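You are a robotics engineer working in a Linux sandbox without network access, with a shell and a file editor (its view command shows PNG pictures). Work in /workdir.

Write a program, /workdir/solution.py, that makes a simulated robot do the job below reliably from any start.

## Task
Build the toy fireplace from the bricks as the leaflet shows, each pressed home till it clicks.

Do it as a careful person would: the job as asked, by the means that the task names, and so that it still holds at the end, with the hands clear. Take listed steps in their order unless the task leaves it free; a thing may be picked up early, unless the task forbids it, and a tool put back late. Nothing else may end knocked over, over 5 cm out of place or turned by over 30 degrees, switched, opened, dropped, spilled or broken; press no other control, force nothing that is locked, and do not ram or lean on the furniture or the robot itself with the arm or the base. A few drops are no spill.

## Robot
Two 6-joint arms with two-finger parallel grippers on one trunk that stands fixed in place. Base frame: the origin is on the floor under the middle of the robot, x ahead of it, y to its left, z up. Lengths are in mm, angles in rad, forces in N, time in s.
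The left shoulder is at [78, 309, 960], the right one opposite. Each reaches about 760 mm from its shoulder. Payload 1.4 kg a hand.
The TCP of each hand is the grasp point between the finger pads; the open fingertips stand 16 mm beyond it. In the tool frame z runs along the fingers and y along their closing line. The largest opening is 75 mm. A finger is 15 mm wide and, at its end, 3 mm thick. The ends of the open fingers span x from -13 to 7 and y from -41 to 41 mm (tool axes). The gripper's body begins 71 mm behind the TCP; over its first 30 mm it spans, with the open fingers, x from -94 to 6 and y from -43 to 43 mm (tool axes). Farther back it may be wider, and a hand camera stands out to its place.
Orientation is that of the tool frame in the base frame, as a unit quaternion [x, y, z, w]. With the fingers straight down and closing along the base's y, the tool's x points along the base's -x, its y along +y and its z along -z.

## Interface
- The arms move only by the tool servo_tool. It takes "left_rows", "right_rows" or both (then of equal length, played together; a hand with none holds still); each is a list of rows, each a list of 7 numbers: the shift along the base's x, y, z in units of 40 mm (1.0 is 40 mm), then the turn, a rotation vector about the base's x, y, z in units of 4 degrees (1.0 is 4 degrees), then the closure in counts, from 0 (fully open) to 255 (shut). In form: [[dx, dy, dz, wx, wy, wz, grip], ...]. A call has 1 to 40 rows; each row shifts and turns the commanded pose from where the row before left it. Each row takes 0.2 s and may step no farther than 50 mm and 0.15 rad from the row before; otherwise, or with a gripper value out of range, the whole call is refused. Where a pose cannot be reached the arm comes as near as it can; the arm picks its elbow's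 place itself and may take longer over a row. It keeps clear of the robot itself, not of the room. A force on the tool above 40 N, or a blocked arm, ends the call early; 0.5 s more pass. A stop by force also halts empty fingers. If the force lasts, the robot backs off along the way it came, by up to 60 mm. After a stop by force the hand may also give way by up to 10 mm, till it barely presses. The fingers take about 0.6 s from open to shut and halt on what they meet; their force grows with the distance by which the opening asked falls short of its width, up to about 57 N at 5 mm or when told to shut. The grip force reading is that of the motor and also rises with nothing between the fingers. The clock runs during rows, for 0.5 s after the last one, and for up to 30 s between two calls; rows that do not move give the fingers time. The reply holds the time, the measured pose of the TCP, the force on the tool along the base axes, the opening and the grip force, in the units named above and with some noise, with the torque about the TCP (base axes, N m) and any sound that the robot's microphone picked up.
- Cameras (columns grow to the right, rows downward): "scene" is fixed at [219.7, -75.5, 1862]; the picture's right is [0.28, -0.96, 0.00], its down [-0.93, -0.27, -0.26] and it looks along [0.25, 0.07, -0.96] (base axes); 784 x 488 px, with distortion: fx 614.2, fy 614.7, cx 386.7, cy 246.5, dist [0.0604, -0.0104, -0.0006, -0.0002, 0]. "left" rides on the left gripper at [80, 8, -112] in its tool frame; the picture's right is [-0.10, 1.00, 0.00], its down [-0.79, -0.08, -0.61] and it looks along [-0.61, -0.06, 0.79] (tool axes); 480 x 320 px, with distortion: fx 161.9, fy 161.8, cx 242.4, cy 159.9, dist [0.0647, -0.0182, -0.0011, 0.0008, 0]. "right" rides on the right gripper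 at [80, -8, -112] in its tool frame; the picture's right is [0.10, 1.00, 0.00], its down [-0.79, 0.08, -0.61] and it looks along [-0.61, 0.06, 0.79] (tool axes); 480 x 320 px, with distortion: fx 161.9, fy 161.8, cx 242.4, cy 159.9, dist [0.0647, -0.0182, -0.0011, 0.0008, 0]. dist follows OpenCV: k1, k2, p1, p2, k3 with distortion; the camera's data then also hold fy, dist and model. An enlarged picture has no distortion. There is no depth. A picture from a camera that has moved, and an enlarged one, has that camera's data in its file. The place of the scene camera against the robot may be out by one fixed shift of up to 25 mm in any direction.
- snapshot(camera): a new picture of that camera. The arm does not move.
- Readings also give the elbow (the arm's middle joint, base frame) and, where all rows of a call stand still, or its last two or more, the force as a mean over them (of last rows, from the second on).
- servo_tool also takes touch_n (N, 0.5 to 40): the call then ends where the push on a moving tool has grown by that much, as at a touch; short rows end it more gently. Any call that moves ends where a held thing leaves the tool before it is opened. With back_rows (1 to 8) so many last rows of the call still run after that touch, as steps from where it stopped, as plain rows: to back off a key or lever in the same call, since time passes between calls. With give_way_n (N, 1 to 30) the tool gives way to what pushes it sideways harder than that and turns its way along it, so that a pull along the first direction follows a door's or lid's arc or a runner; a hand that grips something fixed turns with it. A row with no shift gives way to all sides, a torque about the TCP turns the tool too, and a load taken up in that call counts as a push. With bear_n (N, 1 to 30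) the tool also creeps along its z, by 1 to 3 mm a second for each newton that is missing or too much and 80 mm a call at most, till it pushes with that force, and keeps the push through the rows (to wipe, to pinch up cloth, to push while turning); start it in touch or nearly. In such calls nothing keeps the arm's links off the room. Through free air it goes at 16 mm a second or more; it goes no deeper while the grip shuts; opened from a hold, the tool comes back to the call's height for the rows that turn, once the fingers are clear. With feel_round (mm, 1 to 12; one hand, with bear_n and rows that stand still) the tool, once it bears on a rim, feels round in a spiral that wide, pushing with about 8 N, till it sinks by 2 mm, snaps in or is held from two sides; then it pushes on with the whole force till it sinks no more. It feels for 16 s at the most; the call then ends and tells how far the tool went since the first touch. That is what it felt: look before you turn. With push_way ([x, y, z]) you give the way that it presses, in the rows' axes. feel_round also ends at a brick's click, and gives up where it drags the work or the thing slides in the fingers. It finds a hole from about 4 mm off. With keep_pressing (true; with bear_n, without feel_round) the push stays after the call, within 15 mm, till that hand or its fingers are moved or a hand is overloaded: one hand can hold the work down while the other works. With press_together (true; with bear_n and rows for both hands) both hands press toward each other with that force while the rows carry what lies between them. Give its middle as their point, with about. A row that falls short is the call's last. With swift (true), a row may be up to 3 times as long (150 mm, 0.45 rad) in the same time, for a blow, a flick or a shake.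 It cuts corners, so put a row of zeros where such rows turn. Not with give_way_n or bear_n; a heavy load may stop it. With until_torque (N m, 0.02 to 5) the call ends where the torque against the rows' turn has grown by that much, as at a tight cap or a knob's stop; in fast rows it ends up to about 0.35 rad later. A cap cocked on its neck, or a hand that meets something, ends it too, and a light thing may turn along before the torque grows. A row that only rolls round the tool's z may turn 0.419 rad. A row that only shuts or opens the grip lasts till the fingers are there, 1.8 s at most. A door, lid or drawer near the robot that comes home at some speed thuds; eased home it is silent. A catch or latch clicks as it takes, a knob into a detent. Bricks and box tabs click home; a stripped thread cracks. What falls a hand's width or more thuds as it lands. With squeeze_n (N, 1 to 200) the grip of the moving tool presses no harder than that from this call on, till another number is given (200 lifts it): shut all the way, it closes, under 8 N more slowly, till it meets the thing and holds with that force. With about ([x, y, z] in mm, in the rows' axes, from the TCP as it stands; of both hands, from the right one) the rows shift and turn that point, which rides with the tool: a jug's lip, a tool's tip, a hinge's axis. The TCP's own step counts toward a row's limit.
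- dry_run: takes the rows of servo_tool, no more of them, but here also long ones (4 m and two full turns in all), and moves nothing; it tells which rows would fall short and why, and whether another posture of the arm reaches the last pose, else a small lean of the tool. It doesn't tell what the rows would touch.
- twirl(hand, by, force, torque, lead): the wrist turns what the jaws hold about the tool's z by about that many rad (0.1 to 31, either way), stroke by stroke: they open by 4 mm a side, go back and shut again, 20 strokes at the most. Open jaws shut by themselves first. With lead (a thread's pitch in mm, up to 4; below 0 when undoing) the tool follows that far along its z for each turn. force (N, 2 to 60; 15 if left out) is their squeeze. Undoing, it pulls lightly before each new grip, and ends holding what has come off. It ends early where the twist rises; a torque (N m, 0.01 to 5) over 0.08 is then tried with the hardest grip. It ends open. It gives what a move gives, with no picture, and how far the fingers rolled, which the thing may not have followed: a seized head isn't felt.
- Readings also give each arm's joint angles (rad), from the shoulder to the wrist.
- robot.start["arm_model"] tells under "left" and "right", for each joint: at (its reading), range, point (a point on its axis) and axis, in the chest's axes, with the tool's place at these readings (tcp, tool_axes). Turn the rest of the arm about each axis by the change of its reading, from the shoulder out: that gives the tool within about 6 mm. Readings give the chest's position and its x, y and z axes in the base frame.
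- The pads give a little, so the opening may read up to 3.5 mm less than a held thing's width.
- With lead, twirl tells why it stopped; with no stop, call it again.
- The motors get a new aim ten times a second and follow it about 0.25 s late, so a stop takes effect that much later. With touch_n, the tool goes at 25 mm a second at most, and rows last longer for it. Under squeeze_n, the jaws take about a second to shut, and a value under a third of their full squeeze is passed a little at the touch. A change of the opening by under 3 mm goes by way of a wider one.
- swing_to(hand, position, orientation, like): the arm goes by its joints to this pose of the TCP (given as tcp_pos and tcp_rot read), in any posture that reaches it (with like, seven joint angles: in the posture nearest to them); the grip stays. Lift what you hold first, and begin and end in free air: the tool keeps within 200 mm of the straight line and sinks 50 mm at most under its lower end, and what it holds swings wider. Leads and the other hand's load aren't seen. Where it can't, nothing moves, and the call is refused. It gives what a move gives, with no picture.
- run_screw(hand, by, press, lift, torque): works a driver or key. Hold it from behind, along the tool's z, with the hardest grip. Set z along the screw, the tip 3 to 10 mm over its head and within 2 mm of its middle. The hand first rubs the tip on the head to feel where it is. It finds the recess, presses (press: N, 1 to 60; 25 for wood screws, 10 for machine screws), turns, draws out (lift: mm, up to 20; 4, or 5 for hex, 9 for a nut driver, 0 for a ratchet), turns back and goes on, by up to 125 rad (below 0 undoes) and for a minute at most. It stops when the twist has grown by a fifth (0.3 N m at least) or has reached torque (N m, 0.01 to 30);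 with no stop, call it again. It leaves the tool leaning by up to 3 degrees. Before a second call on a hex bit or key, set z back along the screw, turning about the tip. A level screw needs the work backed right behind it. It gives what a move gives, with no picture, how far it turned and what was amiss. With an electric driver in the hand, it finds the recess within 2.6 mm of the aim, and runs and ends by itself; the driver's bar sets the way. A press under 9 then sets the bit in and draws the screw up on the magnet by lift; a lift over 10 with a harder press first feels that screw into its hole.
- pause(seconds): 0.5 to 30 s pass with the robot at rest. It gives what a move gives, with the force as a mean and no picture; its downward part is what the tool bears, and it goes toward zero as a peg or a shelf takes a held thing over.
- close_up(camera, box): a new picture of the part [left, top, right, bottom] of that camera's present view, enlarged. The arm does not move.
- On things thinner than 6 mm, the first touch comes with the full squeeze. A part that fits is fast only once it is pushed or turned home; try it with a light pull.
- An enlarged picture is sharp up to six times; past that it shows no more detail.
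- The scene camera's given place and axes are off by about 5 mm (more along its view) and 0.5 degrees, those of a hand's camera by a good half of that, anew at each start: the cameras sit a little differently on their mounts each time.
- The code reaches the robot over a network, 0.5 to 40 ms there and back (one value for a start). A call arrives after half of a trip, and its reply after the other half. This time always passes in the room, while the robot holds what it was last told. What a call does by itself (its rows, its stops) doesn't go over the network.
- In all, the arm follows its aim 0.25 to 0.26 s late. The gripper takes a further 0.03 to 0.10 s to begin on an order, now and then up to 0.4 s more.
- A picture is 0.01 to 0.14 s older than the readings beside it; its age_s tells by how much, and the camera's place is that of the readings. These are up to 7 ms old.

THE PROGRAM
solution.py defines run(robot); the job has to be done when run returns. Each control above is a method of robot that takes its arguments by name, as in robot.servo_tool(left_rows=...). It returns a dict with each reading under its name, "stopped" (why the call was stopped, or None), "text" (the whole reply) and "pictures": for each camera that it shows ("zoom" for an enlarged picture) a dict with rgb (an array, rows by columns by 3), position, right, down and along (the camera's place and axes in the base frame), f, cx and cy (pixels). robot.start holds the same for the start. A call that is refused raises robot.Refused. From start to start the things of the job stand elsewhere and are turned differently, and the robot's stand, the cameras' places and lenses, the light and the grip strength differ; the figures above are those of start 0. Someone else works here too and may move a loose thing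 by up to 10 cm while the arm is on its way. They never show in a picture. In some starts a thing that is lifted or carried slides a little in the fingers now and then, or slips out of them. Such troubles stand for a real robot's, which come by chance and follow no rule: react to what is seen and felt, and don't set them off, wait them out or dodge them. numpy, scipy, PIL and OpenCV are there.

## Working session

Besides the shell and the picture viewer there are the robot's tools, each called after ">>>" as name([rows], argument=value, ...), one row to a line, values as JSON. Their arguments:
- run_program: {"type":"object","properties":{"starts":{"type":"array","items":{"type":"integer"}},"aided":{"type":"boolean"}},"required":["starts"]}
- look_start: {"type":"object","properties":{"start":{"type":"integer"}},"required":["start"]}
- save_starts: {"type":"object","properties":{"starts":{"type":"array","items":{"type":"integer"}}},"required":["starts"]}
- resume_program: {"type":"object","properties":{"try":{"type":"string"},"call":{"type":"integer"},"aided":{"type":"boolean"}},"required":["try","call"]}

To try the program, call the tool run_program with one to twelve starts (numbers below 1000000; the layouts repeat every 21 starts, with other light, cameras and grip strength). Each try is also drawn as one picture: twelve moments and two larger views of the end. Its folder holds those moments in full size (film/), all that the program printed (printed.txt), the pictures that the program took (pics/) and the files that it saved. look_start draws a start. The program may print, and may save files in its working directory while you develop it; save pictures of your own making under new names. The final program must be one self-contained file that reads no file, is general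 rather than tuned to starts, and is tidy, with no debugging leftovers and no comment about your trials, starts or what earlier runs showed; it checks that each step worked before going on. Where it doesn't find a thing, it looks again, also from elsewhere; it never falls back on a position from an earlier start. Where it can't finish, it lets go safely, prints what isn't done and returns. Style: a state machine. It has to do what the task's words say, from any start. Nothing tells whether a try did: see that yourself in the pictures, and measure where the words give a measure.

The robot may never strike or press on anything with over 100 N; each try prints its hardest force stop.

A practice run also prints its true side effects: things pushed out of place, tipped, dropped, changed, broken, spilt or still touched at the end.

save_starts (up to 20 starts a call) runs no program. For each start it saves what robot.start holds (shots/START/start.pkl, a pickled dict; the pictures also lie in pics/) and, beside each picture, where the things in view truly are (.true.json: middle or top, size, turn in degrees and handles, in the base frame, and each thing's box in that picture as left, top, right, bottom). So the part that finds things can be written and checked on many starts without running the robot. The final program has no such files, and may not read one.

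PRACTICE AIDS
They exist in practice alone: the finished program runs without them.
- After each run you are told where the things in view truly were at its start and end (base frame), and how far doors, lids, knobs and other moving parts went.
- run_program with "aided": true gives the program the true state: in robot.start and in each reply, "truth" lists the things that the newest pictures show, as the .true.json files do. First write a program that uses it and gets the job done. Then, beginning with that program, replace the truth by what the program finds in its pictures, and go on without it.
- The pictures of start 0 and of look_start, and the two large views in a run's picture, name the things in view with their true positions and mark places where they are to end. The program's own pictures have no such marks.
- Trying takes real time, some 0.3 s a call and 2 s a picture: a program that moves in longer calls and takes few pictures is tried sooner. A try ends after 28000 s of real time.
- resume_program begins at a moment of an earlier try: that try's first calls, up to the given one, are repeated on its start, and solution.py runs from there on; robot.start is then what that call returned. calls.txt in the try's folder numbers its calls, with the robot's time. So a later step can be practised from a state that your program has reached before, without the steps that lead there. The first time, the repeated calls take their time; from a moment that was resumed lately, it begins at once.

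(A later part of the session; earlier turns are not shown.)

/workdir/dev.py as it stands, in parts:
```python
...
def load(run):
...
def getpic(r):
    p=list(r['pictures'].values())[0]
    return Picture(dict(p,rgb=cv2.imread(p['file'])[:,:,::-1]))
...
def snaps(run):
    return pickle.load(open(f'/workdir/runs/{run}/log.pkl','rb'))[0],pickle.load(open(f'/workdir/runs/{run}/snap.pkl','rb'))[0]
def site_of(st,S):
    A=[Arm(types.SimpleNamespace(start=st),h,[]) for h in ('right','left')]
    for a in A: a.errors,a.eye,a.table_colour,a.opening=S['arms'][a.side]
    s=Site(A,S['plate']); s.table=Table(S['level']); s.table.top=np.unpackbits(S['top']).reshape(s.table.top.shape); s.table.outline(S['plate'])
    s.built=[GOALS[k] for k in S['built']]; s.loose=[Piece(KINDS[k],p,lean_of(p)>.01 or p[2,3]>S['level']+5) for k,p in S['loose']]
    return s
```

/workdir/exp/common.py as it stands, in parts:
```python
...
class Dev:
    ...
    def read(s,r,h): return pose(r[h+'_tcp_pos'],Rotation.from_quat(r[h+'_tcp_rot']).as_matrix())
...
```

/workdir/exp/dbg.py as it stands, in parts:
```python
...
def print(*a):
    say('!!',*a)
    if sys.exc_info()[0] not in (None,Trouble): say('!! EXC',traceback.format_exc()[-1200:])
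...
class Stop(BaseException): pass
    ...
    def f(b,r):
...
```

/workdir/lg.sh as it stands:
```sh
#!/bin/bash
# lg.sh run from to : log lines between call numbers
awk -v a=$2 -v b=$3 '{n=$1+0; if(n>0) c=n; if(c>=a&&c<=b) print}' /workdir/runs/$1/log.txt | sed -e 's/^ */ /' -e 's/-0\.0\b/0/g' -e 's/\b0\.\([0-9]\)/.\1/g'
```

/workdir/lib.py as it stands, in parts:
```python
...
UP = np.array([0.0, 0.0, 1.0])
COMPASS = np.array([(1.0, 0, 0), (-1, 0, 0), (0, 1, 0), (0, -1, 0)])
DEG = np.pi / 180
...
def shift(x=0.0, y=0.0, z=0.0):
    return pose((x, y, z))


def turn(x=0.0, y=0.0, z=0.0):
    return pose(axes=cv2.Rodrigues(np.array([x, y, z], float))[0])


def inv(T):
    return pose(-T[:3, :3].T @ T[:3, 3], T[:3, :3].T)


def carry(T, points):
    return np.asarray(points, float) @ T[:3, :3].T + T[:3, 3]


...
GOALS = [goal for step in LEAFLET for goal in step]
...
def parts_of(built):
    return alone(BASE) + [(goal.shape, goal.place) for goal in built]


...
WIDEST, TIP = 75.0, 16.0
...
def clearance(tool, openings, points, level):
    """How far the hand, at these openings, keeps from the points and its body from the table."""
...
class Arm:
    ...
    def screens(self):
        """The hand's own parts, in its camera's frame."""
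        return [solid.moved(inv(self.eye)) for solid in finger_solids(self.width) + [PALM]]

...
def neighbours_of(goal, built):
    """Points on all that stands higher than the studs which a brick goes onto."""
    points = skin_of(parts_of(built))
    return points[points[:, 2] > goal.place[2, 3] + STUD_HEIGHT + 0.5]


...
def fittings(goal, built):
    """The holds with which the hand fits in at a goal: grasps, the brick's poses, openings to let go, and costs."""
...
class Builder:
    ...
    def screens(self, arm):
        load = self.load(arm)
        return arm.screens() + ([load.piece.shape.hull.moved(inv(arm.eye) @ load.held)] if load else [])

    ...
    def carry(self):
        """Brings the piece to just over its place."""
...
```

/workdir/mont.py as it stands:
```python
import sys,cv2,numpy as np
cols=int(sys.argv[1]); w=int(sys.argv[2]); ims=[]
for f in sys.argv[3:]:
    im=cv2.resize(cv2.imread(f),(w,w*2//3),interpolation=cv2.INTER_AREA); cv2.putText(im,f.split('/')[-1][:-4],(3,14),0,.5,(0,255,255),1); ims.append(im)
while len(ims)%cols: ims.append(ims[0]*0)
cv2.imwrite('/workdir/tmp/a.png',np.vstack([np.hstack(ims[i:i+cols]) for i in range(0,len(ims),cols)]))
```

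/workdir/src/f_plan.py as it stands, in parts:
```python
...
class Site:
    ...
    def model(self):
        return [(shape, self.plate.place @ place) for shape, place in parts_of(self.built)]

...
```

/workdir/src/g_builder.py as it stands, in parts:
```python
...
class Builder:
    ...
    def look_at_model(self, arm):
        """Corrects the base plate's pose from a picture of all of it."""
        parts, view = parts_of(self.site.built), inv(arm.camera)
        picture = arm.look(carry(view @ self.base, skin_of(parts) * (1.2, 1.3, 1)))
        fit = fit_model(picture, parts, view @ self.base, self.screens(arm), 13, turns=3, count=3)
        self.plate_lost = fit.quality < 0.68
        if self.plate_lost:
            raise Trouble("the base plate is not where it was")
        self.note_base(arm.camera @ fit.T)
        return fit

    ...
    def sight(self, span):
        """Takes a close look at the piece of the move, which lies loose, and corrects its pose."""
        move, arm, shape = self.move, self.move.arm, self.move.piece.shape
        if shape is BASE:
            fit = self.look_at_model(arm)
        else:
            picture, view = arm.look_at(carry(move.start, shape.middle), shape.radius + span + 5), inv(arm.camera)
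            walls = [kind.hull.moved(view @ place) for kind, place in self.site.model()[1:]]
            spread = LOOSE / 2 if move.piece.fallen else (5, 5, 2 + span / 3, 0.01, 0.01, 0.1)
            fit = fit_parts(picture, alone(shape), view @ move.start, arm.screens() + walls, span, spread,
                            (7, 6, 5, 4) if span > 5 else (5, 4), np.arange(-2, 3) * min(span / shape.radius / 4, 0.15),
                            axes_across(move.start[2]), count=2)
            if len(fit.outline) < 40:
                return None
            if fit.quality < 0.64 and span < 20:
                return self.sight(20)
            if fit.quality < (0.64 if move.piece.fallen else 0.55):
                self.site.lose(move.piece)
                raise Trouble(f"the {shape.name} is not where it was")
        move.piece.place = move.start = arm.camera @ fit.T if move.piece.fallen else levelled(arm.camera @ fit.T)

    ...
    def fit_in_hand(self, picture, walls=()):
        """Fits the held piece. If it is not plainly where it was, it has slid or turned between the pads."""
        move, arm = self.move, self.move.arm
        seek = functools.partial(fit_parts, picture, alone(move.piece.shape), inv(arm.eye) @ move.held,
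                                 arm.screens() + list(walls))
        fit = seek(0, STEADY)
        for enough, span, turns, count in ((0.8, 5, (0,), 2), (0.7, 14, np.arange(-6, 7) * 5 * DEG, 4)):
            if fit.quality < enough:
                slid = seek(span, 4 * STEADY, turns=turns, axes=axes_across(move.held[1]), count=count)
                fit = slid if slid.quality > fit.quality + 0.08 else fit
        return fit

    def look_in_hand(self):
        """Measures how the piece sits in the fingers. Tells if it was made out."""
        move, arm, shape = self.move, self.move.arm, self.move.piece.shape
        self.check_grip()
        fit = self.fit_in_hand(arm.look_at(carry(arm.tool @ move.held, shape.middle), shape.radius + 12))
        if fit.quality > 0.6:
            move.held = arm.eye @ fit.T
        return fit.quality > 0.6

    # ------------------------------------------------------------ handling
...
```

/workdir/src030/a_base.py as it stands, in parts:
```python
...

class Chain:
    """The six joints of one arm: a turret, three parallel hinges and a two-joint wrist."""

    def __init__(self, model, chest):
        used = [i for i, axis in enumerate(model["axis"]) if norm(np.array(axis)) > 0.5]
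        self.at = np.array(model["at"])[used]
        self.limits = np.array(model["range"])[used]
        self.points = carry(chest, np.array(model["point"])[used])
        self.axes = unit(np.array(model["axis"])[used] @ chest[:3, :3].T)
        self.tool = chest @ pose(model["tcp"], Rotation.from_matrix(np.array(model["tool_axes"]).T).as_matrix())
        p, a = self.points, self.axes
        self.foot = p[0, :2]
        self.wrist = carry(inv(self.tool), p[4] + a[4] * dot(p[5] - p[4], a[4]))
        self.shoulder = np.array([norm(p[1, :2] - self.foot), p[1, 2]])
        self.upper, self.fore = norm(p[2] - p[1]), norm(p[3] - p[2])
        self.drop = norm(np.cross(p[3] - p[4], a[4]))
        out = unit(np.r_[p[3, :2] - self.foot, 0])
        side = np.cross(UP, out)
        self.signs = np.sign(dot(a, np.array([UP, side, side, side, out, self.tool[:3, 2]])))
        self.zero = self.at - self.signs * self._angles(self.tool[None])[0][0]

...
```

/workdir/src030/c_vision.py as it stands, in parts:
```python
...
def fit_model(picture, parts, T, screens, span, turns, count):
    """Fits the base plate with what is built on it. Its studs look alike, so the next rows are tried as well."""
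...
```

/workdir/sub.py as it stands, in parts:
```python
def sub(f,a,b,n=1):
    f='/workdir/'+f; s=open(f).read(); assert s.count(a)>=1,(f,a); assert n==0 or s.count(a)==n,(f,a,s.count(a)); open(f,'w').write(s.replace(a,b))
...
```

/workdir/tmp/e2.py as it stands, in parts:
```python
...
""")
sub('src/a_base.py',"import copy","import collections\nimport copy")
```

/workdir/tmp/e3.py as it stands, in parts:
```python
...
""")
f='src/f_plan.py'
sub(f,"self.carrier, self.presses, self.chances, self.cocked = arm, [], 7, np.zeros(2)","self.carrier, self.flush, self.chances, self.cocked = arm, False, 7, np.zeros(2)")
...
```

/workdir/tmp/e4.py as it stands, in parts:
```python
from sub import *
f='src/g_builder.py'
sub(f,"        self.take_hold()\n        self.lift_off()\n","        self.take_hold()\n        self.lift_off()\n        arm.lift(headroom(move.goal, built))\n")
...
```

```bash
cd /workdir; ./st.py 031; ./lg.sh 031_start46 0 110 | grep -v sight | cut -c1-150 | head -90; ./lg.sh 032_start47 0 20 | cut -c1-150;  ./lg.sh 033_start37 0 20 | cut -c1-150
```

```text
031_start46 ora:! ora:! ora~: ora:! ora~: ora:npOr|
      10 !! CARRY: the orange sloped brick does not sit right in the fingers
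      28 !! CARRY: the orange sloped brick does not sit right in the fingers
      52 !! PICK: the left arm fell short
 0 CHOOSE -> PICK
 ===== 2 orange sloped brick right spin 180 tilt 20 [6.0 0 11.9] [261 -298 -104] GOAL
 8 PICK -> CARRY
 10 hand [.66] [.4 .0 -.6 .0 .1 -.4] w 30.6
 10 CARRY -> None
 !! CARRY: the orange sloped brick does not sit right in the fingers
 12 RECOVER -> SET_DOWN
 14 hand [.68] [.4 0 0 .2 -.1 -.3] w 30.6
 18 SET_DOWN -> CHOOSE
 18 CHOOSE -> PICK
 ===== 2 orange sloped brick right spin 180 tilt 20 [6.0 0 11.9] [479 -341 -89] GOAL
 26 PICK -> CARRY
 28 hand [.65] [-.3 0 .1 -.2 -.1 .1] w 30.6
 28 CARRY -> None
 !! CARRY: the orange sloped brick does not sit right in the fingers
 30 RECOVER -> SET_DOWN
 32 hand [.72] [-.3 -.1 .3 .0 -.5 .2] w 30.6
 36 SET_DOWN -> CHOOSE
 36 CHOOSE -> PICK
 ===== 2 orange sloped brick right spin 180 tilt 0 [.0 .0 9.5] [461 -439 120] [280 -140 -165]
 44 PICK -> SET_DOWN
 46 hand [.83] [-.1 0 -.2 .1 -.3 .1] w 30.5
 50 SET_DOWN -> CHOOSE
 50 CHOOSE -> PICK
 ===== 2 orange sloped brick left spin 0 tilt -10 [.0 .0 10.7] [281 -140 -165] GOAL
 play 52 left ["left hand out of reach, approached as far as the arm can: row 29 (row 29: the arm would meet the robot's body; short by 4.0 mm and .01
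 52 PICK -> None
 !! PICK: the left arm fell short
 54 RECOVER -> CHOOSE
 54 CHOOSE -> PICK
 ===== 2 orange sloped brick right spin 180 tilt 0 [.0 .0 9.5] [281 -140 -165] [220 -120 -90]
 63 PICK -> SET_DOWN
 65 hand [.78] [-1.3 0 .5 0 -.4 0] w 30.5
 69 SET_DOWN -> CHOOSE
 69 CHOOSE -> PICK
 ===== 2 orange sloped brick left spin 0 tilt 0 [6.0 .0 9.5] [220 -121 -90] GOAL
 78 PICK -> CARRY
 80 hand [.87] [-.8 -.1 .7 0 -.5 .3] w 30.3
 81 model [.81] [401.1 14.2 742.2] -3.3
 84 gauge [.82 .88] [.76 -3.03 11.77] [-.7 -.2 .0] F 2 [400.8 14.1 741.8] -3.3 H [-.7 0 .9 -.1 -.9 .3]
 84 CARRY -> SEAT
 86 gauge [.81 .87] [-.28 -.50 6.64] [-.3 -.1 -.3] F 2 [400.6 13.9 742.1] -3.4 H [-.7 -.1 .8 0 -1.0 .3]
 88 gauge [.82 .88] [-.81 .01 4.71] [.0 .1 -.3] F 6 [400.6 14.1 741.4] -3.3 H [-.7 0 .8 0 -.9 .2]
 89 nudge [.32 .02 .00] .3
 90 gauge [.82 .88] [-.04 -.37 3.02] [-.1 -.3 .2] F 6 [401.9 12.8 741.3] -3.5 H [-.6 0 .7 0 -.9 .3]
 91 push 2 []
 92 gauge [.81 .86] [-.01 -.20 .67] [.2 -.1 .1] F 7 [402.1 12.9 741.2] -3.5 H [-.7 0 .9 0 -.8 .3]
 play 93 left ['heard: click, pop, click, pop, click, pop']
 93 rock 2 []
 94 gauge [.81 .87] [-.00 -.17 .67] [.2 -.1 .0] F 7 [401.7 12.6 741.1] -3.6 H [-.7 0 1.0 0 -.9 .2]
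 97 SEAT -> CHECK
 98 gauge [.79 .85 .86] [.03 .08 1.29] [.3 -.1 -.1] F -2 [402.2 12.8 742.7] -3.6
 98 CHECK -> PRESS
 100 gauge [.90 .83 .86] [.17 -.24 .32] [.5 -.6 .1] F -0 [402.6 13.1 742.7] -3.5
 102 gauge [.90 .89 .90] [.19 -.21 .43] [.4 -.7 .1] F 0 [402.3 12.5 742.1] -3.6
 104 gauge [.90 .90 .90] [.13 -.20 .51] [.3 -.8 .1] F -1 [402.3 12.7 742.2] -3.6
 106 gauge [.90 .88 .89] [.05 -.15 .61] [-.3 -1.0 .2] F 3 [402.3 12.5 742.0] -3.7
 108 PRESS -> CHECK
 109 gauge [.89 .84 .86] [.19 -.23 .16] [-.3 -.9 .1] F -0 [401.4 12.2 742.6] -3.7
 109 CHECK -> CHOOSE
 2 hand [.76] [.9 .1 -2.6 .1 .2 .0] w 14.4
 3 model [.83] [460.0 -207.2 744.1] 174.8
 6 gauge [.82 .81] [.15 -.43 10.57] [.0 .1 -.2] F 2 [459.9 -206.3 743.9] 174.9 H [.8 .2 -2.6 .1 .3 .0]
 6 CARRY -> SEAT
 8 gauge [.83 .78 .79] [-.10 -.55 6.14] [-.1 .2 -.2] F 1 [460.0 -206.4 743.8] 175.0 H [.8 .2 -2.6 .1 .4 .0]
 10 gauge [.83 .82] [.63 -.18 2.89] [-.1 -.1 0] F 3 [459.8 -207.8 743.2] 174.9 H [.8 .2 -2.6 .2 .5 0]
 11 nudge [-.32 .01 .00] .3
 12 gauge [.83 .82] [.06 .50 1.38] [.7 .5 -.9] F 3 [462.1 -208.1 743.5] 176.2 H [.9 .2 -2.8 .2 .5 0]
 13 push 19 ['click']
 16 SEAT -> CHECK
 17 gauge [.83 .82 .90] [.11 -.71 1.59] [1.0 -.3 .2] F -1 [462.6 -208.3 744.5] 176.0
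 17 CHECK -> CHOOSE
 2 hand [.77] [1.5 .1 .3 .0 .2 .0] w 14.5
 3 model [.84] [493.5 -137.7 741.7] -58.2
 6 gauge [.83 .74 .78] [2.39 -.73 10.65] [-.1 -.2 -.3] F 1 [493.1 -136.3 741.5] -58.0 H [1.5 .0 .3 .1 .4 0]
 6 CARRY -> SEAT
 8 gauge [.82 .75 .76] [1.45 -.89 7.13] [-.2 -.3 -.3] F 1 [492.9 -136.0 741.5] -58.0 H [1.4 .0 .4 .1 .5 .0]
 10 gauge [.83 .78 .79] [-1.08 -.19 6.16] [-.1 .2 .3] F -0 [493.4 -137.0 741.7] -58.1 H [1.4 .0 .4 .1 .6 0]
 12 gauge [.83 .75 .78] [-.78 -.81 3.59] [-.1 -.1 -.2] F 6 [493.1 -137.2 741.1] -58.2 H [1.4 .1 .4 .1 .6 0]
 play 13 right ['heard: click, pop']
 13 nudge [.16 .28 .00] .3
 14 gauge [.82 .80 .80] [-.03 -.08 -.10] [.7 .1 -.3] F 2 [495.3 -135.8 741.6] -57.3 H [1.2 0 .9 .2 .7 0]
 15 push 18 ['click']
 18 SEAT -> CHECK
 19 gauge [.82 .79 .82] [.49 -.06 1.11] [.4 .5 -.1] F -0 [496.3 -136.0 742.1] -57.3
 19 CHECK -> CHOOSE
```

```bash
cd /workdir; cat > tmp/q1.py <<'E'
from dev import *
goal=GOALS[2]; built=frozenset(GOALS[:2])
for g,place,rel,cost in fittings(goal,built)[:60]:
    pts=neighbours_of(goal,built)
    c=[clearance(shift(z=z)@place@g.tool,(g.width,rel),pts,0) for z in (0,1.5,3.2,6,9)]
    print(g.spin,g.tilt,carry(g.tool,UP*TIP).round(1),rel,round(cost,2),np.round(c,1))
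st,L=load('031_start46')
n,k,r=L[51]; print(len(k['left_rows']),{x:r[x] for x in r if x.startswith('left')})
for i in (50,70,76): n,k,r=L[i]; print(n,{x:r[x] for x in r if x.startswith('left_j') or 'left_tcp_p' in x or 'left_el' in x})
E
./py tmp/q1.py
```

```text
0 -20 [ 0.   0.  11.9] 40.6 1.44 [9.1 9.2 9.2 9.1 8.3]
0 -20 [ 6.   0.  11.9] 40.6 1.74 [12.7 12.9 12.8 12.7 12.9]
0 -20 [-6.   0.  11.9] 40.6 1.74 [5.7 5.2 4.6 3.7 4.8]
180 20 [ 6.  -0.  11.9] 40.6 1.77 [4.7 5.3 6.  7.1 8.3]
0 -20 [ 0.   0.  15.2] 40.6 2.24 [9.2 9.1 9.1 8.2 9.2]
0 -20 [ 6.   0.  15.2] 40.6 2.54 [12.8 12.7 12.9 12.8 12.8]
180 20 [ 6.  -0.  15.2] 40.6 2.54 [6.  6.6 7.3 8.4 9.6]
0 -20 [-6.   0.  15.2] 40.6 2.58 [4.6 4.1 3.5 5.1 5.9]
180 30 [ 0.  0. 13.] 40.6 3.26 [4.7 5.1 5.5 6.2 6.9]
0 0 [6.  0.  9.5] 40.6 3.3 [15.8 15.8 15.8 15.8 15.8]
0 -10 [ 0.   0.  10.7] 40.6 3.36 [9.3 9.3 9.2 9.3 9.2]
180 30 [ 6. -0. 13.] 40.6 3.55 [10.6 10.9 11.3 12.  12.7]
0 -10 [ 6.   0.  10.7] 40.6 3.66 [14.6 14.3 14.  13.8 13.9]
0 -10 [-6.   0.  10.7] 40.6 3.66 [5.2 4.9 4.6 4.1 3.6]
180 30 [ 0.   0.  16.3] 40.6 4.05 [5.5 5.9 6.3 7.  7.7]
0 0 [ 6.   0.  12.8] 40.6 4.1 [15.8 15.8 15.8 15.8 15.8]
0 -10 [ 0.  0. 14.] 40.6 4.16 [9.2 9.3 9.2 9.2 8.9]
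180 30 [ 6.  -0.  16.3] 40.6 4.35 [11.4 11.7 12.1 12.8 13.5]
0 -10 [ 6.  0. 14.] 40.6 4.46 [14.  13.8 13.9 13.8 13.9]
0 -10 [-6.  0. 14.] 40.6 4.49 [4.6 4.3 4.  3.6 5.2]
0 0 [0.  0.  9.5] 40.6 9.0 [9.8 9.8 9.8 9.8 9.8]
0 0 [-6.   0.   9.5] 40.6 9.56 [3.8 3.8 3.8 3.8 3.8]
0 10 [ 6.   0.  10.7] 40.6 9.66 [10.7 11.  11.3 11.7 12.3]
0 0 [ 0.   0.  12.8] 40.6 9.8 [9.8 9.8 9.8 9.8 9.8]
0 0 [-6.   0.  12.8] 40.6 10.36 [3.8 3.8 3.8 3.8 3.9]
0 10 [ 6.  0. 14.] 40.6 10.46 [11.3 11.5 11.8 12.3 12.8]
0 10 [ 0.   0.  10.7] 40.6 12.37 [4.8 5.1 5.3 5.8 6.4]
0 10 [ 0.  0. 14.] 40.6 13.16 [5.4 5.6 5.9 6.4 6.9]
0 20 [ 6.   0.  11.9] 40.6 13.74 [5.4 5.9 6.5 7.5 8.5]
0 20 [ 6.   0.  15.2] 40.6 14.54 [6.6 7.1 7.7 8.6 9.6]
0 30 [ 6.   0.  16.3] 40.6 18.39 [1.8 2.6 3.4 4.8 6.3]
pictures 39 files 40
31 {'left_tcp_pos': [273.4, -146.2, 804.1], 'left_tcp_rot': [0.986, 0.149, 0.072, 0.005], 'left_contact_force': [-0.1, 1.2, 0.8], 'left_moment': [-0.02, 0.04, 0.03], 'left_width': 49.5, 'left_gripper_force': 0.0, 'left_joint angles': [1.26, 0.983, 0.0, 1.11, 1.016, 1.712, -1.583], 'left_elbow': [133.5, 74.3, 1106.4], 'left hand out of reach, approached as far as the arm can': "row 29 (row 29: the arm would meet the robot's body; short by 4.0 mm and 0.017 rad)", "left joints allow a turn about the tool's z of": [0.349, 0.0]}
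servo_tool {'left_tcp_pos': [239.8, 449.5, 954.9], 'left_joint angles': [-0.693, 0.01, 0.0, 1.911, 1.203, 1.555, -0.066], 'left_elbow': [78.8, 316.0, 1225.3]}
servo_tool {'left_tcp_pos': [214.6, -137.0, 799.2], 'left_joint angles': [1.248, 1.056, 0.0, 0.948, 1.103, 1.541, -0.288], 'left_elbow': [139.5, 59.5, 1086.8]}
servo_tool {'left_tcp_pos': [217.0, -139.8, 768.1], 'left_joint angles': [1.244, 1.121, 0.0, 0.953, 1.037, 1.541, -0.295], 'left_elbow': [139.7, 55.9, 1073.6]}
```

```bash
cd /workdir && ./py mont.py 3 520 runs/031_start46/00{10,14,28}_hand.jpg; ./lg.sh 031_start46 0 28 | grep sight; sed -n 14,48p exp/dbg.py | cut -c1-260
```

```text
 2 sight [.81] [4.1 .5 33.8 .0 -.7 -.9] z -1.8
 4 sight [.77] [-1.0 .0 15.2 .0 -.1 .1] z -1.4
 6 sight [.76] [-.4 .1 .6 0 -.1 .4] z -1.4
 18 sight [.76] [-1.1 -.8 30.3 -.3 0 -.2] z -2.2
 20 sight [.76] [-.9 .4 34.9 -.1 -.1 .1] z -2.9
 22 sight [.76] [-.9 .2 15.2 -.3 0 .3] z -2.9
 24 sight [.75] [.3 1.0 -.1 .2 .1 -.1] z -2.8
    old=getattr(cls,name)
    def new(self,*a,**k):
        r=None
        try:
            r=old(self,*a,**k); return r
        finally:
            try: after(self,r,*a,**k)
            except Stop: raise
            except Exception: say('hook',traceback.format_exc())
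    setattr(cls,name,new)
class Stop(BaseException): pass
def N(): return len(REC.log)
def shot(tag,n):
    if not FITS: return ''
    fs=[f for f in FITS[-n:] if f.outline.picture is FITS[-1].outline.picture]; del FITS[:]
    draw(fs,'%04d_%s'%(N(),tag),1.5); return f1([f.quality for f in fs],2)
def a_state(name):
    def f(b,r):
        m=b.move; del FITS[:]
        say('%d %s -> %s'%(N(),name.upper(),r and r.name))
        if name=='choose' and m: say('=====',len(b.site.built),m.piece.shape.name,m.arm.side,'spin',m.grasp.spin,'tilt',m.grasp.tilt,f1(carry(m.grasp.tool,UP*TIP)),f1(tw(m.start)[[0,1,5]],0),'GOAL' if m.goal else f1(tw(m.target)[[0,1,5]],0))
        if name=='choose' and m and m.piece.fallen: say('   fallen: w %.0f tool %.0f>%.0f piece %.0f>%.0f'%(m.grasp.width,180-lean_of(m.start@m.grasp.tool)/DEG,180-lean_of(m.target@m.grasp.tool)/DEG,lean_of(m.start)/DEG,lean_of(m.target)/DEG))
        if name=='calibrate': say('  base',f1(tw(b.base)))
        if name in('survey','search') and b.site: say('  loose',len(b.site.loose),'missing',[k.name for k in b.site.missing()],'doubts',[f1(d[:2],0) for d in b.site.doubts])
        if name=='choose' and b.site: SNAP.append((N(),snapshot(b)))
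        if name=='check' and r is State.CHOOSE and b.site and len(b.site.built)>=CFG['limit'] and CFG['limit']<19: raise Stop
        if N()>CFG['calls'] or b.setbacks>CFG.get('setbacks',99): raise Stop
    return f
SNAP=[]
def snapshot(b):
    s=b.site
    return dict(arms={a.side:(a.errors,a.eye,a.table_colour,a.opening) for a in b.arms},top=np.packbits(s.table.top),level=s.table.level,plate=s.plate.place,built=[GOALS.index(g) for g in s.built],loose=[(KINDS.index(p.shape),p.place) for p in s.loose])
for s_ in State:
    if s_.name!='DONE': hook(Builder,s_.name.lower(),a_state(s_.name.lower()))
hook(Builder,'sight',lambda b,r,*a,**k: say('   ',N(),'sight',shot('sight',1),f1(tw(inv(b.move.start)@b.move.arm.tool@inv(b.move.grasp.tool))),'z %.1f'%(b.move.start[2,3]-b.site.table.level)))
```

View /workdir/tmp/a.png

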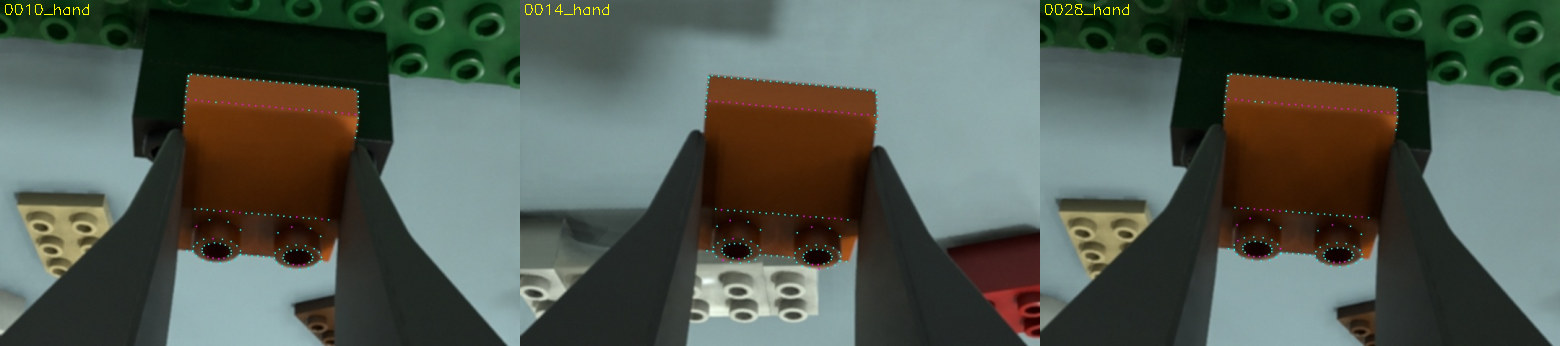

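```bash
cd /workdir && cat > tmp/qs.py <<'E'
import re,sys,glob,collections,numpy as np
Q=collections.defaultdict(list)
for r in sorted(glob.glob('runs/0*_start*')):
    if r[5:8] not in sys.argv[1:]: continue
    name=''
    for l in open(r+'/log.txt'):
        if '=====' in l: name=' '.join(l.split()[2:4]); continue
        w=l.split()
        if len(w)>2 and w[1] in('sight','hand','gauge','model') and 'False' not in l:
            b=re.findall(r'\[([^\]]*)\]',l); q=[float(x) for x in b[0].split()]
            if len(q)>3: continue
            if w[1]=='gauge':
                Q['g-piece',name].append((max(q[1:] or q),r[5:],w[0]))
            else: Q[w[1],name if w[1]!='model' else ''].append((max(q),r[5:],w[0]))
for k in sorted(Q):
    v=sorted(Q[k]); print(k,len(v),'med %.2f'%v[len(v)//2][0],' '.join('%.2f(%s:%s)'%(a,b.replace('_start','/'),c) for a,b,c in v[:4]))
E
./py tmp/qs.py 020 021 026 030
```

```text
('g-piece', 'beige 2x3') 656 med 0.91 0.73(021/38:231) 0.75(021/38:233) 0.76(021/38:235) 0.77(026/23:248)
('g-piece', 'black 1x4') 359 med 0.84 0.64(020/17:142) 0.71(030/20:158) 0.72(026/23:157) 0.72(026/23:161)
('g-piece', 'brown 2x4') 285 med 0.87 0.77(021/38:535) 0.77(030/35:461) 0.77(030/35:463) 0.78(021/38:539)
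('g-piece', 'grey 2x2') 129 med 0.84 0.72(020/3:757) 0.72(021/38:717) 0.74(026/22:614) 0.74(026/22:619)
('g-piece', 'grey sloped') 353 med 0.85 0.71(020/19:652) 0.72(020/19:637) 0.72(020/19:639) 0.72(020/19:674)
('g-piece', 'orange sloped') 210 med 0.79 0.68(021/27:165) 0.68(021/27:167) 0.68(021/38:170) 0.68(021/38:172)
('g-piece', 'red 2x2') 644 med 0.86 0.71(026/23:376) 0.72(020/19:360) 0.73(026/23:372) 0.73(026/23:374)
('g-piece', 'white 1x2') 287 med 0.86 0.73(020/19:504) 0.73(026/22:481) 0.75(026/23:437) 0.76(026/23:441)
('g-piece', 'white arch') 139 med 0.87 0.79(026/23:459) 0.80(026/23:461) 0.80(026/23:465) 0.81(020/3:518)
('g-piece', 'yellow round') 304 med 0.83 0.58(030/47:797) 0.62(030/47:799) 0.63(030/47:795) 0.64(030/47:801)
('hand', 'beige 2x3') 88 med 0.87 0.74(026/23:205) 0.76(020/19:224) 0.76(026/23:245) 0.78(020/3:230)
('hand', 'black 1x4') 87 med 0.83 0.70(021/38:140) 0.75(021/27:132) 0.76(020/3:134) 0.76(026/23:154)
('hand', 'brown 2x4') 88 med 0.86 0.77(030/35:457) 0.80(021/27:95) 0.80(021/38:532) 0.80(026/23:523)
('hand', 'grey 2x2') 34 med 0.83 0.72(026/22:607) 0.74(020/7:713) 0.77(026/28:661) 0.77(030/20:727)
('hand', 'grey sloped') 78 med 0.79 0.65(020/19:670) 0.65(026/23:103) 0.68(020/7:633) 0.69(021/38:638)
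('hand', 'orange sloped') 47 med 0.79 0.67(026/23:176) 0.69(030/34:186) 0.70(020/3:199) 0.71(020/7:202)
('hand', 'red 2x2') 166 med 0.85 0.74(026/22:319) 0.75(020/19:353) 0.75(026/23:366) 0.76(020/3:416)
('hand', 'white 1x2') 74 med 0.82 0.74(026/23:434) 0.74(026/30:104) 0.75(026/22:464) 0.75(030/33:514)
('hand', 'white arch') 38 med 0.86 0.78(021/38:437) 0.79(020/19:460) 0.79(030/33:459) 0.80(026/23:456)
('hand', 'yellow round') 78 med 0.80 0.66(020/3:718) 0.68(020/3:710) 0.68(030/36:656) 0.69(026/23:651)
('model', '') 738 med 0.85 0.33(026/30:370) 0.39(026/21:432) 0.68(020/3:711) 0.68(020/3:719)
('sight', 'beige 2x3') 319 med 0.89 0.12(030/37:252) 0.74(030/42:105) 0.76(030/42:262) 0.78(030/34:118)
('sight', 'black 1x4') 312 med 0.89 0.27(030/40:110) 0.74(030/20:147) 0.76(021/38:134) 0.77(021/38:132)
('sight', 'brown 2x4') 335 med 0.89 0.76(026/23:558) 0.78(030/42:593) 0.79(020/3:115) 0.79(026/23:556)
('sight', 'grey 2x2') 114 med 0.78 0.20(021/8:178) 0.66(020/3:87) 0.67(020/3:90) 0.69(020/19:740)
('sight', 'grey sloped') 271 med 0.74 0.56(026/23:583) 0.60(020/19:522) 0.61(020/19:561) 0.61(026/23:580)
('sight', 'orange sloped') 162 med 0.81 0.68(021/38:160) 0.71(030/33:188) 0.72(020/17:193) 0.72(021/38:158)
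('sight', 'red 2x2') 582 med 0.88 0.12(020/3:341) 0.17(030/47:267) 0.74(026/23:278) 0.75(026/23:280)
('sight', 'white 1x2') 263 med 0.81 0.67(021/6:423) 0.68(021/6:425) 0.69(026/27:442) 0.69(026/30:100)
('sight', 'white arch') 137 med 0.87 0.72(026/23:452) 0.76(021/38:433) 0.77(021/38:431) 0.77(026/22:436)
('sight', 'yellow round') 284 med 0.77 0.00(030/37:789) 0.04(026/23:690) 0.66(026/23:644) 0.66(026/23:718)
```

```bash
cd /workdir && sed -n 275,347p src/c_vision.py | head -50; cat > tmp/q2.py <<'E'
from dev import *
import re
for run in sys.argv[1:]:
    st,L=load(run); _,SN=snaps(run); out=[]
    for l in open(f'runs/{run}/log.txt'):
        w=l.split()
        if len(w)>2 and w[1]=='model':
            n=int(w[0]); S=[x for x in SN if x[0]<=n][-1][1]
            if len(S['built'])%3 : continue
            s=site_of(st,S); side=L[n-1][1]['camera']; a=[a for a in s.arms if a.side==side][0]
            p=getpic(L[n-1][2]); a.read=p.read@inv(a.mount); a.width=30
            b=re.findall(r'\[([^\]]*)\]',l); B=shift(*np.array(b[1].split(),float))@turn(z=float(w[-1])*DEG)
            parts=parts_of(s.built)
            f=fit_model(p,parts,inv(a.camera)@B,a.screens(),3,turns=1,count=1)
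            q=[fit_model(p,parts,f.T@shift(*16*d),a.screens(),3,turns=1,count=1).quality for d in COMPASS]
            out.append('%d:%.2f/%.2f'%(len(s.built),f.quality,max(q)))
    print(run,*out)
E
./py tmp/q2.py 020_start3 030_start37 026_start23
```

```text
def axes_across(direction):
    """The two shifts across a body's axis, the one nearest to the direction, and the turn about it (as in a twist)."""
    axis = np.abs(direction[:3]).argmax()
    return tuple(np.delete(np.arange(3), axis)) + (3 + axis,)


def best_of(fits):
    return max(fits, key=lambda fit: fit.quality)


def fit_model(picture, parts, T, screens, span, turns, count):
    """Fits the base plate with what is built on it. Its studs look alike, so the next rows are tried as well."""
    spread = (5, 5, 5, 0.02, 0.02, 0.05)
    fit = fit_parts(picture, parts, T, screens, span, spread, turns=np.arange(-turns, turns + 1) * 0.02, count=count)
    for _ in range(6):
        rival = best_of(Fit(T, trace(picture, parts, T, screens)) for T in [fit.T @ pose(v) for v in COMPASS * PITCH])
        if rival.quality < fit.quality + 0.02:
            break
        fit = fit_parts(picture, parts, rival.T, screens, 0, spread)
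    return fit


def find_model(picture, camera, screens, parts, place):
    """The pose of the base plate near a place on the table, though the model hides some of it; None if not seen."""
    pixels = np.argwhere(cv2.morphologyEx(green_mask(picture.rgb), cv2.MORPH_OPEN, np.ones((5, 5))))[:, ::-1]
    green = on_level(picture, camera, pixels, place[2] + PLATE)[:, :2]
    green, fits = green[norm(green - place[:2]) < 1.8 * BASE.radius].astype(np.float32), []
    if len(green) < 200:
        return None
    corners = cv2.approxPolyDP(cv2.convexHull(green), 2.5, True)[:, 0]
    for side in sorted(corners - np.roll(corners, 1, 0), key=norm)[:-4:-1]:
        for yaw in np.arctan2(side[1], side[0]) + np.arange(4) * np.pi / 2:
            own = corners @ turn(z=yaw)[:2, :2]
            low, high = own.max(0) - BASE.half, own.min(0) + BASE.half
            middles = [(a, b) if b > a + 8 else ((a + b) / 2,) * int(b > a - 15) for a, b in zip(low, high)]
            fits += [fit_parts(picture, parts, inv(camera) @ turn(z=yaw) @ shift(x, y, place[2]), screens, 14,
                               (9, 9, 9, 0.03, 0.03, 0.1), (7, 6, 5, 4), np.arange(-2, 3) * 0.03)
                     for x, y in itertools.product(*middles)]
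        fit = fits and fit_model(picture, parts, best_of(fits).T, screens, 5, turns=1, count=2)
        if fit and fit.quality > 0.68:
            return camera @ fit.T
    return None


def views_of(shape):
    """Poses that show a brick from all sides to an eye on the z axis, without those that its symmetry repeats."""
    for polar in np.arange(7.5, 180, 15) * DEG:
        count = max(1, round(shape.period * np.sin(polar) / (15 * DEG)))
        for k in range(count):
020_start3 0:0.77/0.77 3:0.73/0.73 6:0.74/0.74 9:0.71/0.71 12:0.67/0.67 15:0.71/0.71 18:0.76/0.76
030_start37 0:0.90/0.90 0:0.86/0.86 0:0.86/0.86 0:0.89/0.89 0:0.76/0.76 3:0.78/0.78 6:0.79/0.79 9:0.75/0.75 12:0.76/0.76 15:0.76/0.76
026_start23 0:0.73/0.73 3:0.73/0.73 6:0.72/0.72 9:0.69/0.69 12:0.67/0.67 15:0.66/0.66 18:0.74/0.74
```

```bash
cd /workdir && cat > tmp/e1.py <<'E'
from sub import *
g='src/g_builder.py'; d='src/d_arm.py'; f='src/f_plan.py'; c='src/c_vision.py'; a='src/a_base.py'
sub(g,"self.plate_lost = fit.quality < 0.68","self.plate_lost = fit.quality < 0.62")
sub(c,"if fit and fit.quality > 0.68:","if fit and fit.quality > 0.64:")
sub(g,"(0.64 if move.piece.fallen else 0.55)","(0.64 if move.piece.fallen else 0.52)")
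sub(g,"slid.quality > fit.quality + 0.08 else fit","slid.quality > fit.quality + 0.08 * (fit.quality > 0.62) else fit")
sub(g,'''        if fit.quality > 0.6:
            move.held = arm.eye @ fit.T
        return fit.quality > 0.6
''','''        made_out = fit.quality > 0.56
        if made_out:
            move.held = arm.eye @ fit.T
        return made_out
''')
sub(a,'''        self.limits = np.array(model["range"])[used]
''','''        self.limits = np.array(model["range"])[used]
        self.limits[0, 1] = min(self.limits[0, 1], ELBOW_AT_TRUNK)
''')
sub(a,'''class Chain:''','''# The turret's inward angle at which the elbow comes to the trunk.
ELBOW_AT_TRUNK = 1.25


class Chain:''')
E
./py tmp/e1.py; ./build.sh rec dbg cfg; ./py - <<'E'
from dev import *
st,L=load('030_start46')
print(st['arm_model']['right']['range'],st['arm_model']['left']['range'])
import glob
for r in sorted(glob.glob('runs/030*')):
    st,L=pickle.load(open(r+'/log.pkl','rb'))
    print(r,[max(x[2][s+'_joint angles'][0] for x in L if s+'_joint angles' in x[2]) for s in('left','right')])
E
cat tmp/pl3.py
```

```text
[[-2.58309, 3.01942], [-1.53589, 2.05949], [0.0, 0.0], [0.03491, 3.05433], [-1.53589, 1.53589], [0.03491, 3.10669], [-2.05949, 2.05949]] [[-2.58309, 3.01942], [-1.53589, 2.05949], [0.0, 0.0], [0.03491, 3.05433], [-1.53589, 1.53589], [0.03491, 3.10669], [-2.05949, 2.05949]]
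runs/030_start20 [1.051, 0.852]
runs/030_start32 [1.098, 1.058]
runs/030_start33 [1.005, 0.773]
runs/030_start34 [1.121, 1.066]
runs/030_start35 [1.148, 0.934]
runs/030_start36 [1.061, 0.785]
runs/030_start37 [0.894, 0.792]
runs/030_start39 [1.152, 0.965]
runs/030_start40 [0.853, 0.902]
runs/030_start42 [1.007, 0.881]
runs/030_start46 [1.101, 0.965]
runs/030_start47 [0.946, 1.009]
import sys; sys.path.insert(0,'/workdir')
from dev import *
import collections
D={}
for s in (2,3,12,13,16,19):
    st,L=load(f'012_start{s}'); A,B,V,st=survey(f'012_start{s}') if not os.path.exists(f'/workdir/tmp/AB{s}.pkl') else (*pickle.load(open(f'/workdir/tmp/AB{s}.pkl','rb')),0,0)
    pickle.dump((A,B),open(f'/workdir/tmp/AB{s}.pkl','wb'))
    D[s]=A,B,pickle.load(open(f'/workdir/tmp/site{s}.pkl','rb'))
verbose=len(sys.argv)>3
for seed in range(int(sys.argv[1]),int(sys.argv[2])):
    r=np.random.default_rng(seed); s=list(D)[seed%6]; A,B,(top,ps)=D[s]
    P=np.array([p[:2,3] for k,p in ps]); H=ConvexHull(P)
    B2=shift(*r.uniform(-50,50,2))@B@turn(z=r.uniform(-.6,.6))
    site=Site(list(A.values()),B2); site.table.top=top.copy(); site.table.outline(B)
    for g in GOALS:
        while True:
            xy=r.uniform(P.min(0),P.max(0))
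            if (H.equations@np.r_[xy,1]).max()>0: continue
            T=shift(*xy,site.table.level)@turn(z=r.uniform(-4,4))
            if cKDTree(site.obstacles()[:,:2]).query(carry(T,g.shape.skin)[:,:2])[0].min()>22: break
        site.loose.append(Piece(g.shape,T))
    c=collections.Counter(); t0=time.time(); tm=0
    for i in range(70):
        if len(site.built)==19: break
        t=time.time(); m=site.next_move(); tm=max(tm,time.time()-t)
        if m is None:
            g=site.outlook(site.plate.place[None])[1]; print('  NONE',g.shape.name,[tw(p.place)[[0,1,5]].round() for p in site.loose if p.shape is g.shape],tw(site.plate.place)[[0,1,5]].round()); site.built.append(g); site.loose.remove(site.loose_for(g)[0]); continue
        kind='drag' if m.piece is site.plate else 'place' if m.goal else 'relay' if m.grasp.width else 'rake'
        c[kind+('' if m.grasp.firm else '*')+('!' if kind=='drag' and site.built else '')]+=1
        if verbose: print('  %-5s %-20s %-5s spin %d tilt %d'%(kind,m.piece.shape.name,m.arm.side,m.grasp.spin,m.grasp.tilt),tw(m.start)[[0,1,5]].round(),'' if m.goal else tw(m.target)[[0,1,5]].round(),'%.1fs'%(time.time()-t))
        if m.goal: site.loose.remove(m.piece); site.built.append(m.goal)
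        else: m.piece.place=m.target
    print(seed,s,tw(B2)[[0,1,5]].round(),dict(c),'%.0fs max %.1f'%(time.time()-t0,tm),flush=True)
```

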